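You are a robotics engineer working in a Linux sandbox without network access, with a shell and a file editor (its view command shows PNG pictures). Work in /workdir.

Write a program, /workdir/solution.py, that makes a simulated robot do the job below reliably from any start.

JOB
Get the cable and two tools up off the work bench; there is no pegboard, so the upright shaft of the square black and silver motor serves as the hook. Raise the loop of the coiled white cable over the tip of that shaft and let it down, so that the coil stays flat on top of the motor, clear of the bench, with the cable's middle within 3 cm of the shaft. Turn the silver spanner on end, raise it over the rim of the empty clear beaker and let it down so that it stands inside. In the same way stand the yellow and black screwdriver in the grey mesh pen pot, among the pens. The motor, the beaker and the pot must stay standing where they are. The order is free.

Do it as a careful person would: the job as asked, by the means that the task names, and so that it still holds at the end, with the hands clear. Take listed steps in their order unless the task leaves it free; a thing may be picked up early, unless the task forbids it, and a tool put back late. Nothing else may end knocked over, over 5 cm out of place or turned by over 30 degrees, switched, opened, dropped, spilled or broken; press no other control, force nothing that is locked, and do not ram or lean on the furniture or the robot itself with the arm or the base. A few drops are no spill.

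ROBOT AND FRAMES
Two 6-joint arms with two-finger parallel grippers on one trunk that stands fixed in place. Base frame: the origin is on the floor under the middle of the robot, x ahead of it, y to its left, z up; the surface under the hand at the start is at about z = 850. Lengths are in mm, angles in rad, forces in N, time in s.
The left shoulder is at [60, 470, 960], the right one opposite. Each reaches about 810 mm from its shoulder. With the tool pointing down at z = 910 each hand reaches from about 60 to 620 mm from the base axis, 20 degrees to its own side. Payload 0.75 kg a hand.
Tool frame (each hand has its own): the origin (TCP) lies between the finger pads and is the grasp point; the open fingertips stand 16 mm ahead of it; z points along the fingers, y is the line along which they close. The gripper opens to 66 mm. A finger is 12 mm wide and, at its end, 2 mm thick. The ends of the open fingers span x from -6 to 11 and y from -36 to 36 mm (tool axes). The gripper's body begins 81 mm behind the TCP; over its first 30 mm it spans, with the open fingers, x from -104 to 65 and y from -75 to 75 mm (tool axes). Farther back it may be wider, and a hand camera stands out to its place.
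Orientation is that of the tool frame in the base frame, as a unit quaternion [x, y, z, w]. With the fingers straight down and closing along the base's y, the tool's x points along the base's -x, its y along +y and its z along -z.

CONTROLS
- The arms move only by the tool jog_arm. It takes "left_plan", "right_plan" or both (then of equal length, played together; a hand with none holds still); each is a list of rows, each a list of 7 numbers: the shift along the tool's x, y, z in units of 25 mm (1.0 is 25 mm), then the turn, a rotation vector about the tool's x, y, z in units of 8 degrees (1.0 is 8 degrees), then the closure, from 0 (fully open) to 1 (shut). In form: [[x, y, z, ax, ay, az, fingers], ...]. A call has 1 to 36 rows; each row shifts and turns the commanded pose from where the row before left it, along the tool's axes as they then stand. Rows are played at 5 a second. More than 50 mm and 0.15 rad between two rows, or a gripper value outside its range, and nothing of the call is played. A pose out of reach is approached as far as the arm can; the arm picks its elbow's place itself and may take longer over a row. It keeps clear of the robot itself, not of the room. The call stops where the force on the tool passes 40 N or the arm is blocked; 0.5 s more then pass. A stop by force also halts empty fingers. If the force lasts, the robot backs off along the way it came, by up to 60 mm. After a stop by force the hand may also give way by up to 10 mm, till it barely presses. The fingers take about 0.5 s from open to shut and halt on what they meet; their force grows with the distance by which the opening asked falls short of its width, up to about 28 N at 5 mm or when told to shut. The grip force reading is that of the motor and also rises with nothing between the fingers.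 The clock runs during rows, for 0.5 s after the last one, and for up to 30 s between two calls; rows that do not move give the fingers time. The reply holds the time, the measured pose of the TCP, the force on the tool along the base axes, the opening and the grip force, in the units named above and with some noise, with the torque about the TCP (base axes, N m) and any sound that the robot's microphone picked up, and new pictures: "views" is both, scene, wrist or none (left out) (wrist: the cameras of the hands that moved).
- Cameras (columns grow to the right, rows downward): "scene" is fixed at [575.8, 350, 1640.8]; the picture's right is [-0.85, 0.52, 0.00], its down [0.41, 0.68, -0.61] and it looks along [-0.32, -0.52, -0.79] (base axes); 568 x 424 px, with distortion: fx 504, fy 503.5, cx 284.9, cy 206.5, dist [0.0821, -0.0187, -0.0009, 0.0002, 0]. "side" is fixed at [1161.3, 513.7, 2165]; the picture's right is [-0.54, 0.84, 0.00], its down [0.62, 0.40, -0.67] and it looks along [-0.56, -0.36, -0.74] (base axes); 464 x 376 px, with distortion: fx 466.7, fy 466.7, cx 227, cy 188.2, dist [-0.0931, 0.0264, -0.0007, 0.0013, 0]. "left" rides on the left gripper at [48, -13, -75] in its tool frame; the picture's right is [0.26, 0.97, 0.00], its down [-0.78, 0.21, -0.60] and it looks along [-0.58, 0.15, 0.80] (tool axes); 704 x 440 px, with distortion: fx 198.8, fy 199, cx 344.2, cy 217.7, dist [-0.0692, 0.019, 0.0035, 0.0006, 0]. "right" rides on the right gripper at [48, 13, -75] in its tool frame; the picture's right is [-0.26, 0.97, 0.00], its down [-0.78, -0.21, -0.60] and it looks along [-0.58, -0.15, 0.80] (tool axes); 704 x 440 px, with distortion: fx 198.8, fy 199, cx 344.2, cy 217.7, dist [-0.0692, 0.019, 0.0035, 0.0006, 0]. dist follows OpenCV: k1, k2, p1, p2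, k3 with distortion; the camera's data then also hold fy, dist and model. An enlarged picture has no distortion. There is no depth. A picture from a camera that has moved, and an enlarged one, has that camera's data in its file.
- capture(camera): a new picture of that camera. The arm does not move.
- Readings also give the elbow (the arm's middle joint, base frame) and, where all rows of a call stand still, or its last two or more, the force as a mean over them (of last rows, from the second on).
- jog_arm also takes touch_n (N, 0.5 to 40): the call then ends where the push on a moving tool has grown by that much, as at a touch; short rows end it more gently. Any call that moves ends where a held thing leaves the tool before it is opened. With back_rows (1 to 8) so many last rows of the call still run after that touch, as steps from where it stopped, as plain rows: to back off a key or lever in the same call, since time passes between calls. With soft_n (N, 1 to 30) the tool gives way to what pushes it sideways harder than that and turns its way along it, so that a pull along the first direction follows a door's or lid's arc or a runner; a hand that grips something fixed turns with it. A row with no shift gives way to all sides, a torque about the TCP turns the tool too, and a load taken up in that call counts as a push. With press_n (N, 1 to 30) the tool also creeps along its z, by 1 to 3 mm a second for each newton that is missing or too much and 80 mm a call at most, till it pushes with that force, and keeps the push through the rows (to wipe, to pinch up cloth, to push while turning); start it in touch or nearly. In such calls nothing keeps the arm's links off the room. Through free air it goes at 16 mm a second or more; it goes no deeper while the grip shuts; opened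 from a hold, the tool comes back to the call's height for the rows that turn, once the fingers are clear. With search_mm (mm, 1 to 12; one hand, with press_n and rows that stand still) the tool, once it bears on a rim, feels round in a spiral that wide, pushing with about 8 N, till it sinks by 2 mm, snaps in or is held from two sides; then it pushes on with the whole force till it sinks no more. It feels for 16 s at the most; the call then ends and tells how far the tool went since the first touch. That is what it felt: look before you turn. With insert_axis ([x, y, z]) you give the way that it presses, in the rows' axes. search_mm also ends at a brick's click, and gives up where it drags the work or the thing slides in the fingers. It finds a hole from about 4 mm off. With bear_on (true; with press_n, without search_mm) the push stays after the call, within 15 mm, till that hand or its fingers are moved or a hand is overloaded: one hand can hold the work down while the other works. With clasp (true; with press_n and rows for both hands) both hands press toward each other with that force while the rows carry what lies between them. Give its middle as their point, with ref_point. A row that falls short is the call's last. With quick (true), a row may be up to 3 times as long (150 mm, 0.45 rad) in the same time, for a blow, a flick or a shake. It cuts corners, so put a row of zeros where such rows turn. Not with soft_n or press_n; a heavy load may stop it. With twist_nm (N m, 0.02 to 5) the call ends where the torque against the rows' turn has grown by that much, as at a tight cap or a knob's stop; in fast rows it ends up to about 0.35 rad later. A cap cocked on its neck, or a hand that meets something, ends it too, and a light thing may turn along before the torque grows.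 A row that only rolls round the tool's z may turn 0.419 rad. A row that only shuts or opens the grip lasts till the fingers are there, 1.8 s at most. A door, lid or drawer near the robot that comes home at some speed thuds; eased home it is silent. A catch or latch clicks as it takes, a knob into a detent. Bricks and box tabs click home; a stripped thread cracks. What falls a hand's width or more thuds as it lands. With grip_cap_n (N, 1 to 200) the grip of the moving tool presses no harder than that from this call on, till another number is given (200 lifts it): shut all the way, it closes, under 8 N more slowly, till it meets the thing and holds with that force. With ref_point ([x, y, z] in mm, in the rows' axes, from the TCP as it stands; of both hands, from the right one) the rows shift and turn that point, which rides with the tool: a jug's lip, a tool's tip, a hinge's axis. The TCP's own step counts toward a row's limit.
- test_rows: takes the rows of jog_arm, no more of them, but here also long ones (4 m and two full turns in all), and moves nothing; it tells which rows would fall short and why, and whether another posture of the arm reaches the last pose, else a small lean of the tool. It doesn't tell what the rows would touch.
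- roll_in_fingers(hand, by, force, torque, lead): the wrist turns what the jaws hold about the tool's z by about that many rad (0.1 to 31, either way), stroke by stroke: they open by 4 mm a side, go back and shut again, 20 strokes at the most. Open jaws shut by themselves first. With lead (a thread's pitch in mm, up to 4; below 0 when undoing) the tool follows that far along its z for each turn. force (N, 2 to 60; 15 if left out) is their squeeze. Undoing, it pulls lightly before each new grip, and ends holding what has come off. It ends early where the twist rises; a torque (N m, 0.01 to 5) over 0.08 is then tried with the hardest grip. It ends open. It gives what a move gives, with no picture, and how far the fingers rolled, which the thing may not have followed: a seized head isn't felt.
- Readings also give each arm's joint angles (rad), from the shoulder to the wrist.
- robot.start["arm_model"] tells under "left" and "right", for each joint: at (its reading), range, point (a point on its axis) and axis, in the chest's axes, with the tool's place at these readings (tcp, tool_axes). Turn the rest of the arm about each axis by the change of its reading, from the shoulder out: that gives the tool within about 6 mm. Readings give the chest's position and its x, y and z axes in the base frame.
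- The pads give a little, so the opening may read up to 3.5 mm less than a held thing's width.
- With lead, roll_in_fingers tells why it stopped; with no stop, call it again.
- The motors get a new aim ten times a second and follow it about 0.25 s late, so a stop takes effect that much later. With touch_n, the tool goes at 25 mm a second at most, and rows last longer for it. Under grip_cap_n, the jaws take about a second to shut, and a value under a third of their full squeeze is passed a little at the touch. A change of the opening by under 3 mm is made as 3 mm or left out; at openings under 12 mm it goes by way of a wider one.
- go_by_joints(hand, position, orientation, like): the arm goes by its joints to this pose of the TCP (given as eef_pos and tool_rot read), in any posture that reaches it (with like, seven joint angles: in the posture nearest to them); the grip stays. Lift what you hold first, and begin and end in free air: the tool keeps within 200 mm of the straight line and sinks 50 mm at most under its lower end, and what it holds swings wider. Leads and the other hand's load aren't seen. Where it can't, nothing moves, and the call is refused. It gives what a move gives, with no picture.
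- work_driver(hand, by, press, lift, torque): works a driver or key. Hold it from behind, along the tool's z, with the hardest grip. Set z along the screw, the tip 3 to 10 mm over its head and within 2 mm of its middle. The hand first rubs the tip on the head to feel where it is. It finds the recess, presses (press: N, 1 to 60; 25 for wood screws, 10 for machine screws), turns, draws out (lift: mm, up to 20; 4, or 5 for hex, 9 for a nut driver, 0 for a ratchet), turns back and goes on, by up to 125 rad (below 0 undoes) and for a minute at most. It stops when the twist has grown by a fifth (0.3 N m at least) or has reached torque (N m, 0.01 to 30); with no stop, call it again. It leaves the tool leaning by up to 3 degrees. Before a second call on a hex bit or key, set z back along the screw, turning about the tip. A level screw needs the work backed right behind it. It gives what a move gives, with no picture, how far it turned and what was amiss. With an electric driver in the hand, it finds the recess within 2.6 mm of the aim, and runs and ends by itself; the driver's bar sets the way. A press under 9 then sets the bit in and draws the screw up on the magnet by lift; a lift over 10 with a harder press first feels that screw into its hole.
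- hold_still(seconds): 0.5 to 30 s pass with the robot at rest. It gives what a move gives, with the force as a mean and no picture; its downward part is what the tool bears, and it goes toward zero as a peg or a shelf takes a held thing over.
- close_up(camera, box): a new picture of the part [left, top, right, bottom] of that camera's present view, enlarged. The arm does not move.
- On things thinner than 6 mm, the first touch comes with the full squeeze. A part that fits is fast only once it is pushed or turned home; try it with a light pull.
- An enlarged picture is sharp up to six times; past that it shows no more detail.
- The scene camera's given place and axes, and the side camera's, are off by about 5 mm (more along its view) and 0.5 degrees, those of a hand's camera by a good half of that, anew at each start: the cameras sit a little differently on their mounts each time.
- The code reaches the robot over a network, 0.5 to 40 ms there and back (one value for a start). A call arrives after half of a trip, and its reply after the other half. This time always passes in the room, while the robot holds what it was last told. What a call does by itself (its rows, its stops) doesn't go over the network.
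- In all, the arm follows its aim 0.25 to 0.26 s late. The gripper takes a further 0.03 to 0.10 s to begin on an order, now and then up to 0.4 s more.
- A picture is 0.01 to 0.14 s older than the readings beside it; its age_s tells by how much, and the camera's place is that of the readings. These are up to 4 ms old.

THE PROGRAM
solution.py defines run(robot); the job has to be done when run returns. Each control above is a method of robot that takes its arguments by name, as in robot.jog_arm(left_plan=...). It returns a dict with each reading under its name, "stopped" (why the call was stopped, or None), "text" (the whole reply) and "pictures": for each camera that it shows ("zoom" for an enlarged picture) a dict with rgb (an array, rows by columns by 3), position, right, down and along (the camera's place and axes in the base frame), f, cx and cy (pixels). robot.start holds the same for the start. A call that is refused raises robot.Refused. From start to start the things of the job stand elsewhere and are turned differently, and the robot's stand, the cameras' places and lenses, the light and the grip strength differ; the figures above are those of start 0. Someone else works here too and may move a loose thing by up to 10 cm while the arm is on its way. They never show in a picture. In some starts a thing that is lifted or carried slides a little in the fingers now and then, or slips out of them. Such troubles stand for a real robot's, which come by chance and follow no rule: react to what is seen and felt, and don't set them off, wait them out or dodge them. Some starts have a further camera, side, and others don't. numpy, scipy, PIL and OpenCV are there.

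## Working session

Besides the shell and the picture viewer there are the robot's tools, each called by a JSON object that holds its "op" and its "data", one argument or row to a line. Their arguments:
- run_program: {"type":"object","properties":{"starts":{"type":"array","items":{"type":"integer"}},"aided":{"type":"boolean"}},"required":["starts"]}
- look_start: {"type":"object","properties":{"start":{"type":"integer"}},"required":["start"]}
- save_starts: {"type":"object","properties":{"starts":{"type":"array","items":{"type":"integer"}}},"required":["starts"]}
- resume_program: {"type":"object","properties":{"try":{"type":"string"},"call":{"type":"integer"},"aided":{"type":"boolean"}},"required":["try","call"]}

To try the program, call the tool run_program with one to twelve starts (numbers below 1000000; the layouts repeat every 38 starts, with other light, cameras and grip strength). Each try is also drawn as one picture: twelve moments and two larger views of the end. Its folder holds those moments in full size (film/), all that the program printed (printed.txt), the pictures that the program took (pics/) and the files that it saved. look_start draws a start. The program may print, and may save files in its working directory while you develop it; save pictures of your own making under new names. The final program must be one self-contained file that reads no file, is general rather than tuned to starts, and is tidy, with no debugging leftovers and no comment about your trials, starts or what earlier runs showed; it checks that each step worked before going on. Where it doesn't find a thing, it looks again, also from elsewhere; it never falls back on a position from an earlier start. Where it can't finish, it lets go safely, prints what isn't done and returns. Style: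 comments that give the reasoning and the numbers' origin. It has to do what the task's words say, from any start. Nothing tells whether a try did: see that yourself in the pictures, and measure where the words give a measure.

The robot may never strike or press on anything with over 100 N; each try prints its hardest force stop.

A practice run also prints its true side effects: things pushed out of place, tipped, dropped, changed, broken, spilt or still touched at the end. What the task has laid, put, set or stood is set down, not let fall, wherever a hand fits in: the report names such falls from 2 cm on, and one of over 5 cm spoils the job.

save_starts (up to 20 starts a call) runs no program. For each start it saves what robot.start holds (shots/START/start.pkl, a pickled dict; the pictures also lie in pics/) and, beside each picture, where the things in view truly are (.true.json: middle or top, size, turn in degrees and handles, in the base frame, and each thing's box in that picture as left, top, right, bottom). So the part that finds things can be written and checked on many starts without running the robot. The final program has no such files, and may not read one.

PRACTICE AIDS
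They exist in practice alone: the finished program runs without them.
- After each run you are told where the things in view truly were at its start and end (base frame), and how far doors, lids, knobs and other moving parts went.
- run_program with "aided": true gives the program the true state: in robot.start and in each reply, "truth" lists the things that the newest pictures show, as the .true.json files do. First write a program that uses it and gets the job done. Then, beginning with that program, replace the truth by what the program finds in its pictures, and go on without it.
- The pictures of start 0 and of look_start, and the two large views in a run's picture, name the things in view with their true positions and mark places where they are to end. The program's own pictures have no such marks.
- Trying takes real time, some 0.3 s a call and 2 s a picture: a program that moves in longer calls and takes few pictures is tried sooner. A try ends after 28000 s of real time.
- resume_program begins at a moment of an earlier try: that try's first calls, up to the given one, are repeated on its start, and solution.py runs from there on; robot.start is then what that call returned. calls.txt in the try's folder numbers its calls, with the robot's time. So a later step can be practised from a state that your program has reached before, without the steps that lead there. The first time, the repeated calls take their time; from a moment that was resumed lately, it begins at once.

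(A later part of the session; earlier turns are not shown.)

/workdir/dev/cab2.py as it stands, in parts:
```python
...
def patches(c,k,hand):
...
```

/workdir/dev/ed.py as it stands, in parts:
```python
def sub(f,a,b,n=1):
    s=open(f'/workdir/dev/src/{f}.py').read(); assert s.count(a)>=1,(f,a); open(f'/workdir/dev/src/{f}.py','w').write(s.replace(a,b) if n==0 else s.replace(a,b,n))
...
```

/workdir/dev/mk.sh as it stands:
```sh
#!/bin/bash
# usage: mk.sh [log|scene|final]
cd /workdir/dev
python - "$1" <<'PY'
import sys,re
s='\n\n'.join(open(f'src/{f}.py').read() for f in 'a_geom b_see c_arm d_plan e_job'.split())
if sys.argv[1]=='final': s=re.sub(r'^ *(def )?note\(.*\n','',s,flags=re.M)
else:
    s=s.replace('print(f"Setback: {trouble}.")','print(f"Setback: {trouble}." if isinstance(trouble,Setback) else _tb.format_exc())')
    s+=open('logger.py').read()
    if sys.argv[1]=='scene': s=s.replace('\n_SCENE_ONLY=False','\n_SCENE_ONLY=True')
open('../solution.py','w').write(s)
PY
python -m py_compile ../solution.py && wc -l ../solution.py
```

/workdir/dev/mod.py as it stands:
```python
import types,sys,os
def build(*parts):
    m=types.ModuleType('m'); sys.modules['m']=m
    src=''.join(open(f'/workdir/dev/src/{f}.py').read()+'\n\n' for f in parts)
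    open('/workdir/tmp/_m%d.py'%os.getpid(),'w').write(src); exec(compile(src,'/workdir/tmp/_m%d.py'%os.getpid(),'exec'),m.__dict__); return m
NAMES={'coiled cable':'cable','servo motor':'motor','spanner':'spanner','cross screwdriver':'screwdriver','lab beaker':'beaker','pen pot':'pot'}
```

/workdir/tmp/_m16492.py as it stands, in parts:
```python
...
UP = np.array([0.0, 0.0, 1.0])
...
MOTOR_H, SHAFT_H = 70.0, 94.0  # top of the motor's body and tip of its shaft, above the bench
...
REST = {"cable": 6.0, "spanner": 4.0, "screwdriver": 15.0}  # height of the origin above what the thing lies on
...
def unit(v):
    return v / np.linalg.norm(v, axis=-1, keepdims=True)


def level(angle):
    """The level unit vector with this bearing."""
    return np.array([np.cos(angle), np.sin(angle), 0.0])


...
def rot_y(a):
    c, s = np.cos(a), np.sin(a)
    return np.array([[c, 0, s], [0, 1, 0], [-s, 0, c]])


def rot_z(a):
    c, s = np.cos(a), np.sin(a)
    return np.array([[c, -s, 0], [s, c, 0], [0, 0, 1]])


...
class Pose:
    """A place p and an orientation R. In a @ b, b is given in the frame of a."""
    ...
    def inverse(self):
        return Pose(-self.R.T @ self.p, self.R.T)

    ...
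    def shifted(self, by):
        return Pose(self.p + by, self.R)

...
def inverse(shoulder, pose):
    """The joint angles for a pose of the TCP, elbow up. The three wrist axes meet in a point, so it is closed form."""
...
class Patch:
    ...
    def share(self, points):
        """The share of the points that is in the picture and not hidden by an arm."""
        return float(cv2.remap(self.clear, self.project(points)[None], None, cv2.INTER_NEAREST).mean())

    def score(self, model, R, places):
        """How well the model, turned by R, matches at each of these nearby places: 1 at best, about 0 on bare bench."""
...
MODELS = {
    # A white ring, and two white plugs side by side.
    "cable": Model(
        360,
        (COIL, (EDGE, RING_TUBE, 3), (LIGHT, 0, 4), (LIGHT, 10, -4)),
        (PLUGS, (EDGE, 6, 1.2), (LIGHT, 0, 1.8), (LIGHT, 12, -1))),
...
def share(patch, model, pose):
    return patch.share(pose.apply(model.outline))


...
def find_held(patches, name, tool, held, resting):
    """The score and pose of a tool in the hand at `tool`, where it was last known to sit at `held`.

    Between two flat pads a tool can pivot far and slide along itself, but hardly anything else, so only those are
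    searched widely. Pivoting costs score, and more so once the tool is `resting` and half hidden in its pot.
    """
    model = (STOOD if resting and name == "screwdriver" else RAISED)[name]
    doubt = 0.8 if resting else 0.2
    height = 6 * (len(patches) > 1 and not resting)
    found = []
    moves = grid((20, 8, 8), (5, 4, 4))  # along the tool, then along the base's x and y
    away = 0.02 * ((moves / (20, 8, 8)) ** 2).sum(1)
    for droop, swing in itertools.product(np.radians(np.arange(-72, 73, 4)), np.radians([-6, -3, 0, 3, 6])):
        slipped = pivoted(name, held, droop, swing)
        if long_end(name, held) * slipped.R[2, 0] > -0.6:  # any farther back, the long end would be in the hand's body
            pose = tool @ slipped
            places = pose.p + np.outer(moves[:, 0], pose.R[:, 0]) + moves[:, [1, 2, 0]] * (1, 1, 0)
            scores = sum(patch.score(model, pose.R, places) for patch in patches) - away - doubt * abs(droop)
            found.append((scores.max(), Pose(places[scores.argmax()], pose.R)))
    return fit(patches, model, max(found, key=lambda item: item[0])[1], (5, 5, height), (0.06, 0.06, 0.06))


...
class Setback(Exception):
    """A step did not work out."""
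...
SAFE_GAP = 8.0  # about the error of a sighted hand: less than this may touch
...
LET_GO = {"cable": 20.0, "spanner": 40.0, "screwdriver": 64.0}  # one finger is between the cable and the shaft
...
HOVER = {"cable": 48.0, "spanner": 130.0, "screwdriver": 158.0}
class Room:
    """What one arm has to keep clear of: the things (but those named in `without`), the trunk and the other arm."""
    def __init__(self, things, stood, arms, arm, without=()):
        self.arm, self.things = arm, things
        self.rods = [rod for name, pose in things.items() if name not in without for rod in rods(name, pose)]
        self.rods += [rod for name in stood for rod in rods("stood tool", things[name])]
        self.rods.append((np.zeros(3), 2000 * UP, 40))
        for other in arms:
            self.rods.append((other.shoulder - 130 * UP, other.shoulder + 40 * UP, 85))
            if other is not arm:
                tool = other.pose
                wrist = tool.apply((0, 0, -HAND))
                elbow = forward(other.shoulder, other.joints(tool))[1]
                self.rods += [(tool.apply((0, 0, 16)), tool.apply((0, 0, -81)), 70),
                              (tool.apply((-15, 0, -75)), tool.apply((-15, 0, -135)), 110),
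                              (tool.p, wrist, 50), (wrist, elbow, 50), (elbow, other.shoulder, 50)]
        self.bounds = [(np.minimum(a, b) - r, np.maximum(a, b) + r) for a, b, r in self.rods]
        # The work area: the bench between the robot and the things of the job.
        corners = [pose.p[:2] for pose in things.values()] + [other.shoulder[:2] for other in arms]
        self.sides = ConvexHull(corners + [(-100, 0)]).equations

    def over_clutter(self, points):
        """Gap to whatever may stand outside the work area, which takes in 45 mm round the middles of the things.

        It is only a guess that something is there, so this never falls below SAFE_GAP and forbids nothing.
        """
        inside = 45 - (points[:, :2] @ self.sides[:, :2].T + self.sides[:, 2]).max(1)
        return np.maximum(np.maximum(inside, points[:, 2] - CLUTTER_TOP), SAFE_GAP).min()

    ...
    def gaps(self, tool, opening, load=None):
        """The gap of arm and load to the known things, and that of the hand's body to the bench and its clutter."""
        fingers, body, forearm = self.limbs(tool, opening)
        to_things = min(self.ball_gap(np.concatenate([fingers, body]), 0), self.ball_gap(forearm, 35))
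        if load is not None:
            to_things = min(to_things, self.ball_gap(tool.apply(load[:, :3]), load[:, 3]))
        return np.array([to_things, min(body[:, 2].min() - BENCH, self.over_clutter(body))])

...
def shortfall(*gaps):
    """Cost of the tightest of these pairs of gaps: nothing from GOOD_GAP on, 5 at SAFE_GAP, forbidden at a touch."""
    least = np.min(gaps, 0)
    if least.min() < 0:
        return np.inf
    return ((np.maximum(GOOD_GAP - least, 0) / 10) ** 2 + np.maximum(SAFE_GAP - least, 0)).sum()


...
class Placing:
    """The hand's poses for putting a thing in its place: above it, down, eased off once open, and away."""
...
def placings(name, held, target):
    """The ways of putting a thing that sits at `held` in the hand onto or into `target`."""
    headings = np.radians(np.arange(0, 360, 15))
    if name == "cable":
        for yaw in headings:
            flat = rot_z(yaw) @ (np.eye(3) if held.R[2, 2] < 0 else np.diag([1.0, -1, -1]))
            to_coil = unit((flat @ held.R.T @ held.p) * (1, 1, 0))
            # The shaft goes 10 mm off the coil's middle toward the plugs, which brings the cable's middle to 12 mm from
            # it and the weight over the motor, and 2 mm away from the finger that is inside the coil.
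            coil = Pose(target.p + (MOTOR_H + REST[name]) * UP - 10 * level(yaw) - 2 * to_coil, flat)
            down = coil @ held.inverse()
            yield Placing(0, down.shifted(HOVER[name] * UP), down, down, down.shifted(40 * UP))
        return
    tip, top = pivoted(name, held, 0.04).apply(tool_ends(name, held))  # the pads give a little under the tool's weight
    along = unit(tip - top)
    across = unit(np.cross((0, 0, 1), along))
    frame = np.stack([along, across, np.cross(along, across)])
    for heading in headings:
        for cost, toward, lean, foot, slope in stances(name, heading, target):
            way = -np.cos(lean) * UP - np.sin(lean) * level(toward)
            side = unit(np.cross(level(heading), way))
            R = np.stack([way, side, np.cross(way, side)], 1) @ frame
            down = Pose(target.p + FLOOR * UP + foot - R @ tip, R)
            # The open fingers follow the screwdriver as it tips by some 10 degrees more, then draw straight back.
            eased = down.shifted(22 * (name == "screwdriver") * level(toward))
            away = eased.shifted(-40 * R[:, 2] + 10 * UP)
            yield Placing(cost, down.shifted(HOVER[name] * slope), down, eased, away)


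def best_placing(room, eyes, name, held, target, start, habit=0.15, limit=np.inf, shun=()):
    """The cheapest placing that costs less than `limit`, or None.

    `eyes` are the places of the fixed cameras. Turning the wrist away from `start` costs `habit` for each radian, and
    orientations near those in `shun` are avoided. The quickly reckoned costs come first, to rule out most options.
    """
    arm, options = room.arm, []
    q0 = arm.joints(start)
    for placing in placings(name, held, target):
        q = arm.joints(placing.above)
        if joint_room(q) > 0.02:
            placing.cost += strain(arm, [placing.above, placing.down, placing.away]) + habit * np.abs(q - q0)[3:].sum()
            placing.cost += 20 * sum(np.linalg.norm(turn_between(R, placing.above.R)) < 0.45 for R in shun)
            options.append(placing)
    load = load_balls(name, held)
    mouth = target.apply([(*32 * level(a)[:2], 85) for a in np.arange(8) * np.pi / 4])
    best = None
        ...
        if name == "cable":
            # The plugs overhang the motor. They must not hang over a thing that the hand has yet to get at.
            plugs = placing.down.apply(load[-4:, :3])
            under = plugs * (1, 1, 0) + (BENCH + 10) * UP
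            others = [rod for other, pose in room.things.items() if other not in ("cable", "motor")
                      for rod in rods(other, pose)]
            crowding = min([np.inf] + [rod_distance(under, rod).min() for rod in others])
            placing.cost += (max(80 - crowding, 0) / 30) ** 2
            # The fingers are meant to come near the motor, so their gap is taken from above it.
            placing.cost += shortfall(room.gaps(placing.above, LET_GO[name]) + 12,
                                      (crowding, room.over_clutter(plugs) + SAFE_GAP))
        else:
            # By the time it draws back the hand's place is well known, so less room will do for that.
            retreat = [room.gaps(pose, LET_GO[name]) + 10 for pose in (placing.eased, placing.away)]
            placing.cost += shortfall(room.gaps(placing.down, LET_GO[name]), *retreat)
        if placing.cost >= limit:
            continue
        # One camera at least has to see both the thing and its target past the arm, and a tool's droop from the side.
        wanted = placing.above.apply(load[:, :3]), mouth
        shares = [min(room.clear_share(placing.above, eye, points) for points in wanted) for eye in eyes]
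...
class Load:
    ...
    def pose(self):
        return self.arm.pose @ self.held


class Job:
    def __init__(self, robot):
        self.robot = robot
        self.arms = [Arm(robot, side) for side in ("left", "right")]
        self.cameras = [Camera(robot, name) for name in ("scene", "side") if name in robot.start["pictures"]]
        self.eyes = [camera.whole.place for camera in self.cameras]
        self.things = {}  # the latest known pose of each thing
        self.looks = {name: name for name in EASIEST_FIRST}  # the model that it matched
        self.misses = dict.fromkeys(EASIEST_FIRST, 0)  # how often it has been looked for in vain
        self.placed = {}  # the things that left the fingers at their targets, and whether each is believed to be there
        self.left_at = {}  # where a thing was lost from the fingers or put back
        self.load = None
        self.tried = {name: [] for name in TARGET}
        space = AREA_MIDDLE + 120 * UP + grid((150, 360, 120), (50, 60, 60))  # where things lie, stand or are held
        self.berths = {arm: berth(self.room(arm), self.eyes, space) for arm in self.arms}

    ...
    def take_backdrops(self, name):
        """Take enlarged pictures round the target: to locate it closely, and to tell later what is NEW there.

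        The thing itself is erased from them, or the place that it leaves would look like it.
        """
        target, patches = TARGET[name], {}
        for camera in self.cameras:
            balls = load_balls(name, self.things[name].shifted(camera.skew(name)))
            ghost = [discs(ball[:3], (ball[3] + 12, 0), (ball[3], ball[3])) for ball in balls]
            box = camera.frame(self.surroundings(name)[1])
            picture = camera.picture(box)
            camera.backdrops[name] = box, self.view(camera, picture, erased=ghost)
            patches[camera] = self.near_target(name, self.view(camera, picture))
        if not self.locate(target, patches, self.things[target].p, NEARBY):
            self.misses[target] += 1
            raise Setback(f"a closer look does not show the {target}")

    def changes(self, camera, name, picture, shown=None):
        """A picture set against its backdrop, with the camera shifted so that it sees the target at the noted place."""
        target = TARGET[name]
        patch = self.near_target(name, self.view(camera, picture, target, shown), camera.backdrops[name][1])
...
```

```bash
cd /workdir/dev; cat ed.py; python - <<'E'
from ed import *
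sub('d_plan','''        self.arm, self.things = arm, things
        self.rods = [rod for name''','''        self.arm, self.things = arm, things
        self.but = lambda name: Room(things, stood, arms, arm, (*without, name))
        self.rods = [rod for name''')
sub('d_plan','''        for yaw in headings:
            flat = rot_z(yaw) @ (np.eye(3) if held.R[2, 2] < 0 else np.diag([1.0, -1, -1]))
            to_coil = unit((flat @ held.R.T @ held.p) * (1, 1, 0))
            # The shaft goes 10 mm off the coil's middle toward the plugs, which brings the cable's middle to 12 mm from
            # it and the weight over the motor, and 2 mm away from the finger that is inside the coil.
            coil = Pose(target.p + (MOTOR_H + REST[name]) * UP - 10 * level(yaw) - 2 * to_coil, flat)
            down = coil @ held.inverse()
            yield Placing(0, down.shifted(HOVER[name] * UP), down, down, down.shifted(40 * UP))
''','''        # At the edge of its reach the hand may lean a little more than keeps the coil flat. That dips one side of the
        # coil by 5 mm at most, and the motor's top levels it again.
        for yaw, tilt in itertools.product(headings, (0, 0.08, 0.16)):
            flat = rot_z(yaw) @ (np.eye(3) if held.R[2, 2] < 0 else np.diag([1.0, -1, -1]))
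            R = flat @ held.R.T @ rot_y(-tilt)
            # The shaft goes 10 mm off the coil's middle toward the plugs, which brings the cable's middle to 12 mm from
            # it and the weight over the motor, and 2 mm away from the finger that is inside the coil.
            coil = target.p + (MOTOR_H + REST[name]) * UP - 10 * level(yaw) - 2 * unit(R @ held.p * (1, 1, 0))
            down = Pose(coil - R @ held.p, R)
            yield Placing(20 * tilt, down.shifted(HOVER[name] * UP), down, down, down.shifted(40 * UP))
''')
sub('d_plan','''    arm, options = room.arm, []
    q0''','''    arm, options = room.arm, []
    room = room.but("motor") if name == "cable" else room  # the fingers are meant to come right down to the motor
    q0''')
sub('d_plan','''            # The fingers are meant to come near the motor, so their gap is taken from above it.
            placing.cost += shortfall(room.gaps(placing.above, LET_GO[name]) + 12,
                                      (crowding, room.over_clutter(plugs) + SAFE_GAP))
''','''            placing.cost += shortfall(*(room.gaps(pose, LET_GO[name]) + (0, 12) for pose in (placing.above, placing.down)),
                                      (crowding, room.over_clutter(plugs) + SAFE_GAP))
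''')
E
python pt2.py "range(38)" > ../tmp/pt_after.txt; diff ../tmp/pt_before.txt ../tmp/pt_after.txt | grep '^>' | cut -c3-
```

```text
def sub(f,a,b,n=1):
    s=open(f'/workdir/dev/src/{f}.py').read(); assert s.count(a)>=1,(f,a); open(f'/workdir/dev/src/{f}.py','w').write(s.replace(a,b) if n==0 else s.replace(a,b,n))
def between(f,a,b,new):
    s=open(f'/workdir/dev/src/{f}.py').read(); i=s.index(a); j=s.index(b,i) if b else len(s); open(f'/workdir/dev/src/{f}.py','w').write(s[:i]+new+s[j:])
0 r lean 24 tilt  0 c 2.8 slack 0.35 pick 29 down 29 70 ok 9 t 1.2
1 r lean 12 tilt  0 c 0.9 slack 0.46 pick 50 down 50 80 ok 9 t 1.2
2 l lean 32 tilt  0 c 1.3 slack 0.61 pick 35 down 50 90 ok 9 t 0.8
3 r lean 38 tilt  0 c 0.8 slack 0.71 pick 24 down 50 54 ok 9 t 0.8
4 r lean 12 tilt  0 c 0.2 slack 0.45 pick 40 down 50 107 ok 9 t 0.3
5 r lean 12 tilt  0 c 1.0 slack 0.71 pick 32 down 28 64 ok 9 t 1.9
6 r lean  0 tilt  0 c 1.5 slack 0.57 pick 26 down 42 83 ok 9 t 1.5
7 r lean 24 tilt  0 c 0.5 slack 0.59 pick 29 down 50 70 ok 9 t 0.6
8 l lean  0 tilt  0 c 1.4 slack 0.33 pick 50 down 43 79 ok 9 t 1.5
9 r lean 24 tilt  0 c 1.7 slack 0.36 pick 24 down 47 47 ok 9 t 2.5
10 r lean  0 tilt  0 c 0.8 slack 0.40 pick 29 down 38 79 ok 9 t 1.3
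11 r lean 32 tilt  0 c 0.7 slack 0.54 pick 44 down 50 75 ok 9 t 1.9
12 r lean  0 tilt  0 c 0.7 slack 0.55 pick 37 down 31 87 ok 9 t 0.7
13 l lean 32 tilt  0 c 1.6 slack 0.50 pick 44 down 50 61 ok 9 t 1.2
14 l lean 38 tilt  0 c 0.4 slack 0.40 pick 34 down 50 62 ok 9 t 1.1
15 r lean 32 tilt  0 c 1.3 slack 0.60 pick 27 down 50 61 ok 9 t 1.5
16 r lean 32 tilt  0 c 0.6 slack 0.37 pick 36 down 50 61 ok 9 t 0.4
17 r lean 24 tilt  0 c 0.4 slack 0.53 pick 48 down 50 70 ok 9 t 0.4
18 r lean 38 tilt  0 c 1.1 slack 0.82 pick 27 down 42 79 ok 9 t 0.9
19 r lean 24 tilt  0 c 0.3 slack 0.79 pick 49 down 50 70 ok 9 t 0.6
20 r lean  0 tilt  0 c 2.6 slack 0.38 pick 31 down 30 79 ok 9 t 2.4
21 r lean  0 tilt  0 c 0.7 slack 0.86 pick 45 down 50 87 ok 9 t 1.0
22 r lean 38 tilt  0 c 2.8 slack 0.19 pick 22 down 50 54 ok 9 t 0.6
23 r lean 12 tilt  0 c 0.5 slack 0.60 pick 23 down 50 73 ok 9 t 1.1
24 r lean 12 tilt  0 c 0.9 slack 0.82 pick 33 down 50 80 ok 9 t 1.8
25 r lean  0 tilt  0 c 0.9 slack 0.80 pick 25 down 35 87 ok 9 t 0.9
26 r lean 32 tilt  0 c 1.4 slack 0.43 pick 44 down 50 61 ok 9 t 1.9
27 r lean 38 tilt  0 c 1.1 slack 0.27 pick 34 down 50 62 ok 9 t 1.0
28 r lean  0 tilt  0 c 2.6 slack 0.40 pick 41 down 30 79 ok 9 t 2.5
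29 r lean 38 tilt  0 c 0.4 slack 0.51 pick 34 down 50 54 ok 9 t 0.5
30 r lean 24 tilt  0 c 1.0 slack 0.63 pick 29 down 50 70 ok 9 t 0.8
31 r lean 38 tilt  0 c 2.2 slack 0.18 pick 26 down 50 54 ok 9 t 0.5
32 r lean 12 tilt  0 c 2.5 slack 0.81 pick 29 down 45 80 ok 9 t 2.3
33 r lean 38 tilt  0 c 1.9 slack 0.47 pick 21 down 50 54 ok 9 t 0.5
34 r lean 24 tilt  0 c 0.9 slack 0.67 pick 50 down 36 86 ok 9 t 2.4
35 r lean 24 tilt  0 c 3.1 slack 0.42 pick 46 down 35 70 ok 9 t 1.8
36 r lean  0 tilt  0 c 0.5 slack 0.33 pick 35 down 27 87 ok 9 t 0.3
37 r lean  0 tilt  0 c 0.4 slack 0.59 pick 40 down 50 92 ok 9 t 0.3
```

```bash
cd /workdir/dev; python - <<'E'
from ed import *
sub('d_plan','''        self.arm, self.things = arm, things
        self.but = lambda name: Room(things, stood, arms, arm, (*without, name))
''','''        self.things, self.stood, self.arms, self.arm, self.without = things, stood, arms, arm, without
''')
sub('d_plan','''    def over_clutter(self, points):''','''    def but(self, name):
        return Room(self.things, self.stood, self.arms, self.arm, (*self.without, name))

    def over_clutter(self, points):''')
sub('d_plan','''            placing.cost += shortfall(*(room.gaps(pose, LET_GO[name]) + (0, 12) for pose in (placing.above, placing.down)),
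''','''            placing.cost += shortfall(room.gaps(placing.above, LET_GO[name]), room.gaps(placing.down, LET_GO[name]),
''')
sub('b_see','''    searched widely. Pivoting costs score, and more so once the tool is `resting` and half hidden in its pot.
''','''    searched widely. Pivoting costs score, and more so once the tool is `resting` and half hidden in its pot. A swing
    across the pads can only be the hand's own error of up to 6 degrees, so it costs score too.
''')
sub('b_see','''            scores = sum(patch.score(model, pose.R, places) for patch in patches) - away - doubt * abs(droop)
''','''            unlikely = away + doubt * abs(droop) + 2.3 * len(patches) * swing ** 2
            scores = sum(patch.score(model, pose.R, places) for patch in patches) - unlikely
''')
sub('e_job','''            raise Setback(f"a closer look does not show the {target}")
''','''            raise Setback(f"a closer look does not show the {target}")
        # A camera whose backdrop shows a parked arm instead of the target cannot help to aim.
        shares = {camera: share(patch, MODELS[target], self.things[target]) for camera, patch in patches.items()}
        self.eyes = [camera.whole.place for camera in self.cameras if shares[camera] >= max(shares.values()) / 2]
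''')
sub('e_job','''        self.eyes = [camera.whole.place for camera in self.cameras]
''','''        self.eyes = [camera.whole.place for camera in self.cameras]  # of those that can see the present target
''')
E
sed -i 's/^OPTS=.*/OPTS=[{},dict(swing_cost=.025),dict(swing_cost=.05)]/' sg4.py; python sg4.py; python pt2.py "range(38)" > ../tmp/pt_after2.txt; diff <(cut -d' ' -f1-20 ../tmp/pt_after.txt | sed 's/ t .*//') <(sed 's/ t .*//' ../tmp/pt_after2.txt) | head; awk 'length>120' src/*.py | grep -v "note("
```

```text
true swing [ 2.8  6.9  8.8 10.9]
1 61
{} tip [12.1 29.4 35.2 45.4] ang [ 3.1  6.3 12.  25.9]
{'swing_cost': 0.025} tip [12.2 29.4 35.2 45.4] ang [ 3.1  6.3 10.  25.9]
{'swing_cost': 0.05} tip [12.1 30.3 44.7 58.6] ang [ 3.1  7.9 10.  25.9]
2 49
{} tip [ 3.   6.7 22.9 44.8] ang [ 1.9  4.7  8.5 23.7]
{'swing_cost': 0.025} tip [ 3.   5.6 16.2 44.8] ang [ 1.7  3.5  7.1 23.7]
{'swing_cost': 0.05} tip [ 3.   6.3  7.2 23.3] ang [1.7 3.5 6.2 8.3]
7c7
< 6 r lean  0 tilt  0 c 1.5 slack 0.57 pick 26 down 42 83 ok 9 t
---
> 6 r lean  0 tilt  0 c 1.5 slack 0.57 pick 26 down 42 83 ok 9
9c9
< 8 l lean  0 tilt  0 c 1.4 slack 0.33 pick 50 down 43 79 ok 9 t
---
> 8 l lean  0 tilt  0 c 1.4 slack 0.33 pick 50 down 43 79 ok 9
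11c11
< 10 r lean  0 tilt  0 c 0.8 slack 0.40 pick 29 down 38 79 ok 9 t
```

```bash
cd /workdir/dev; ./mk.sh log
```

```text
1792 ../solution.py
```

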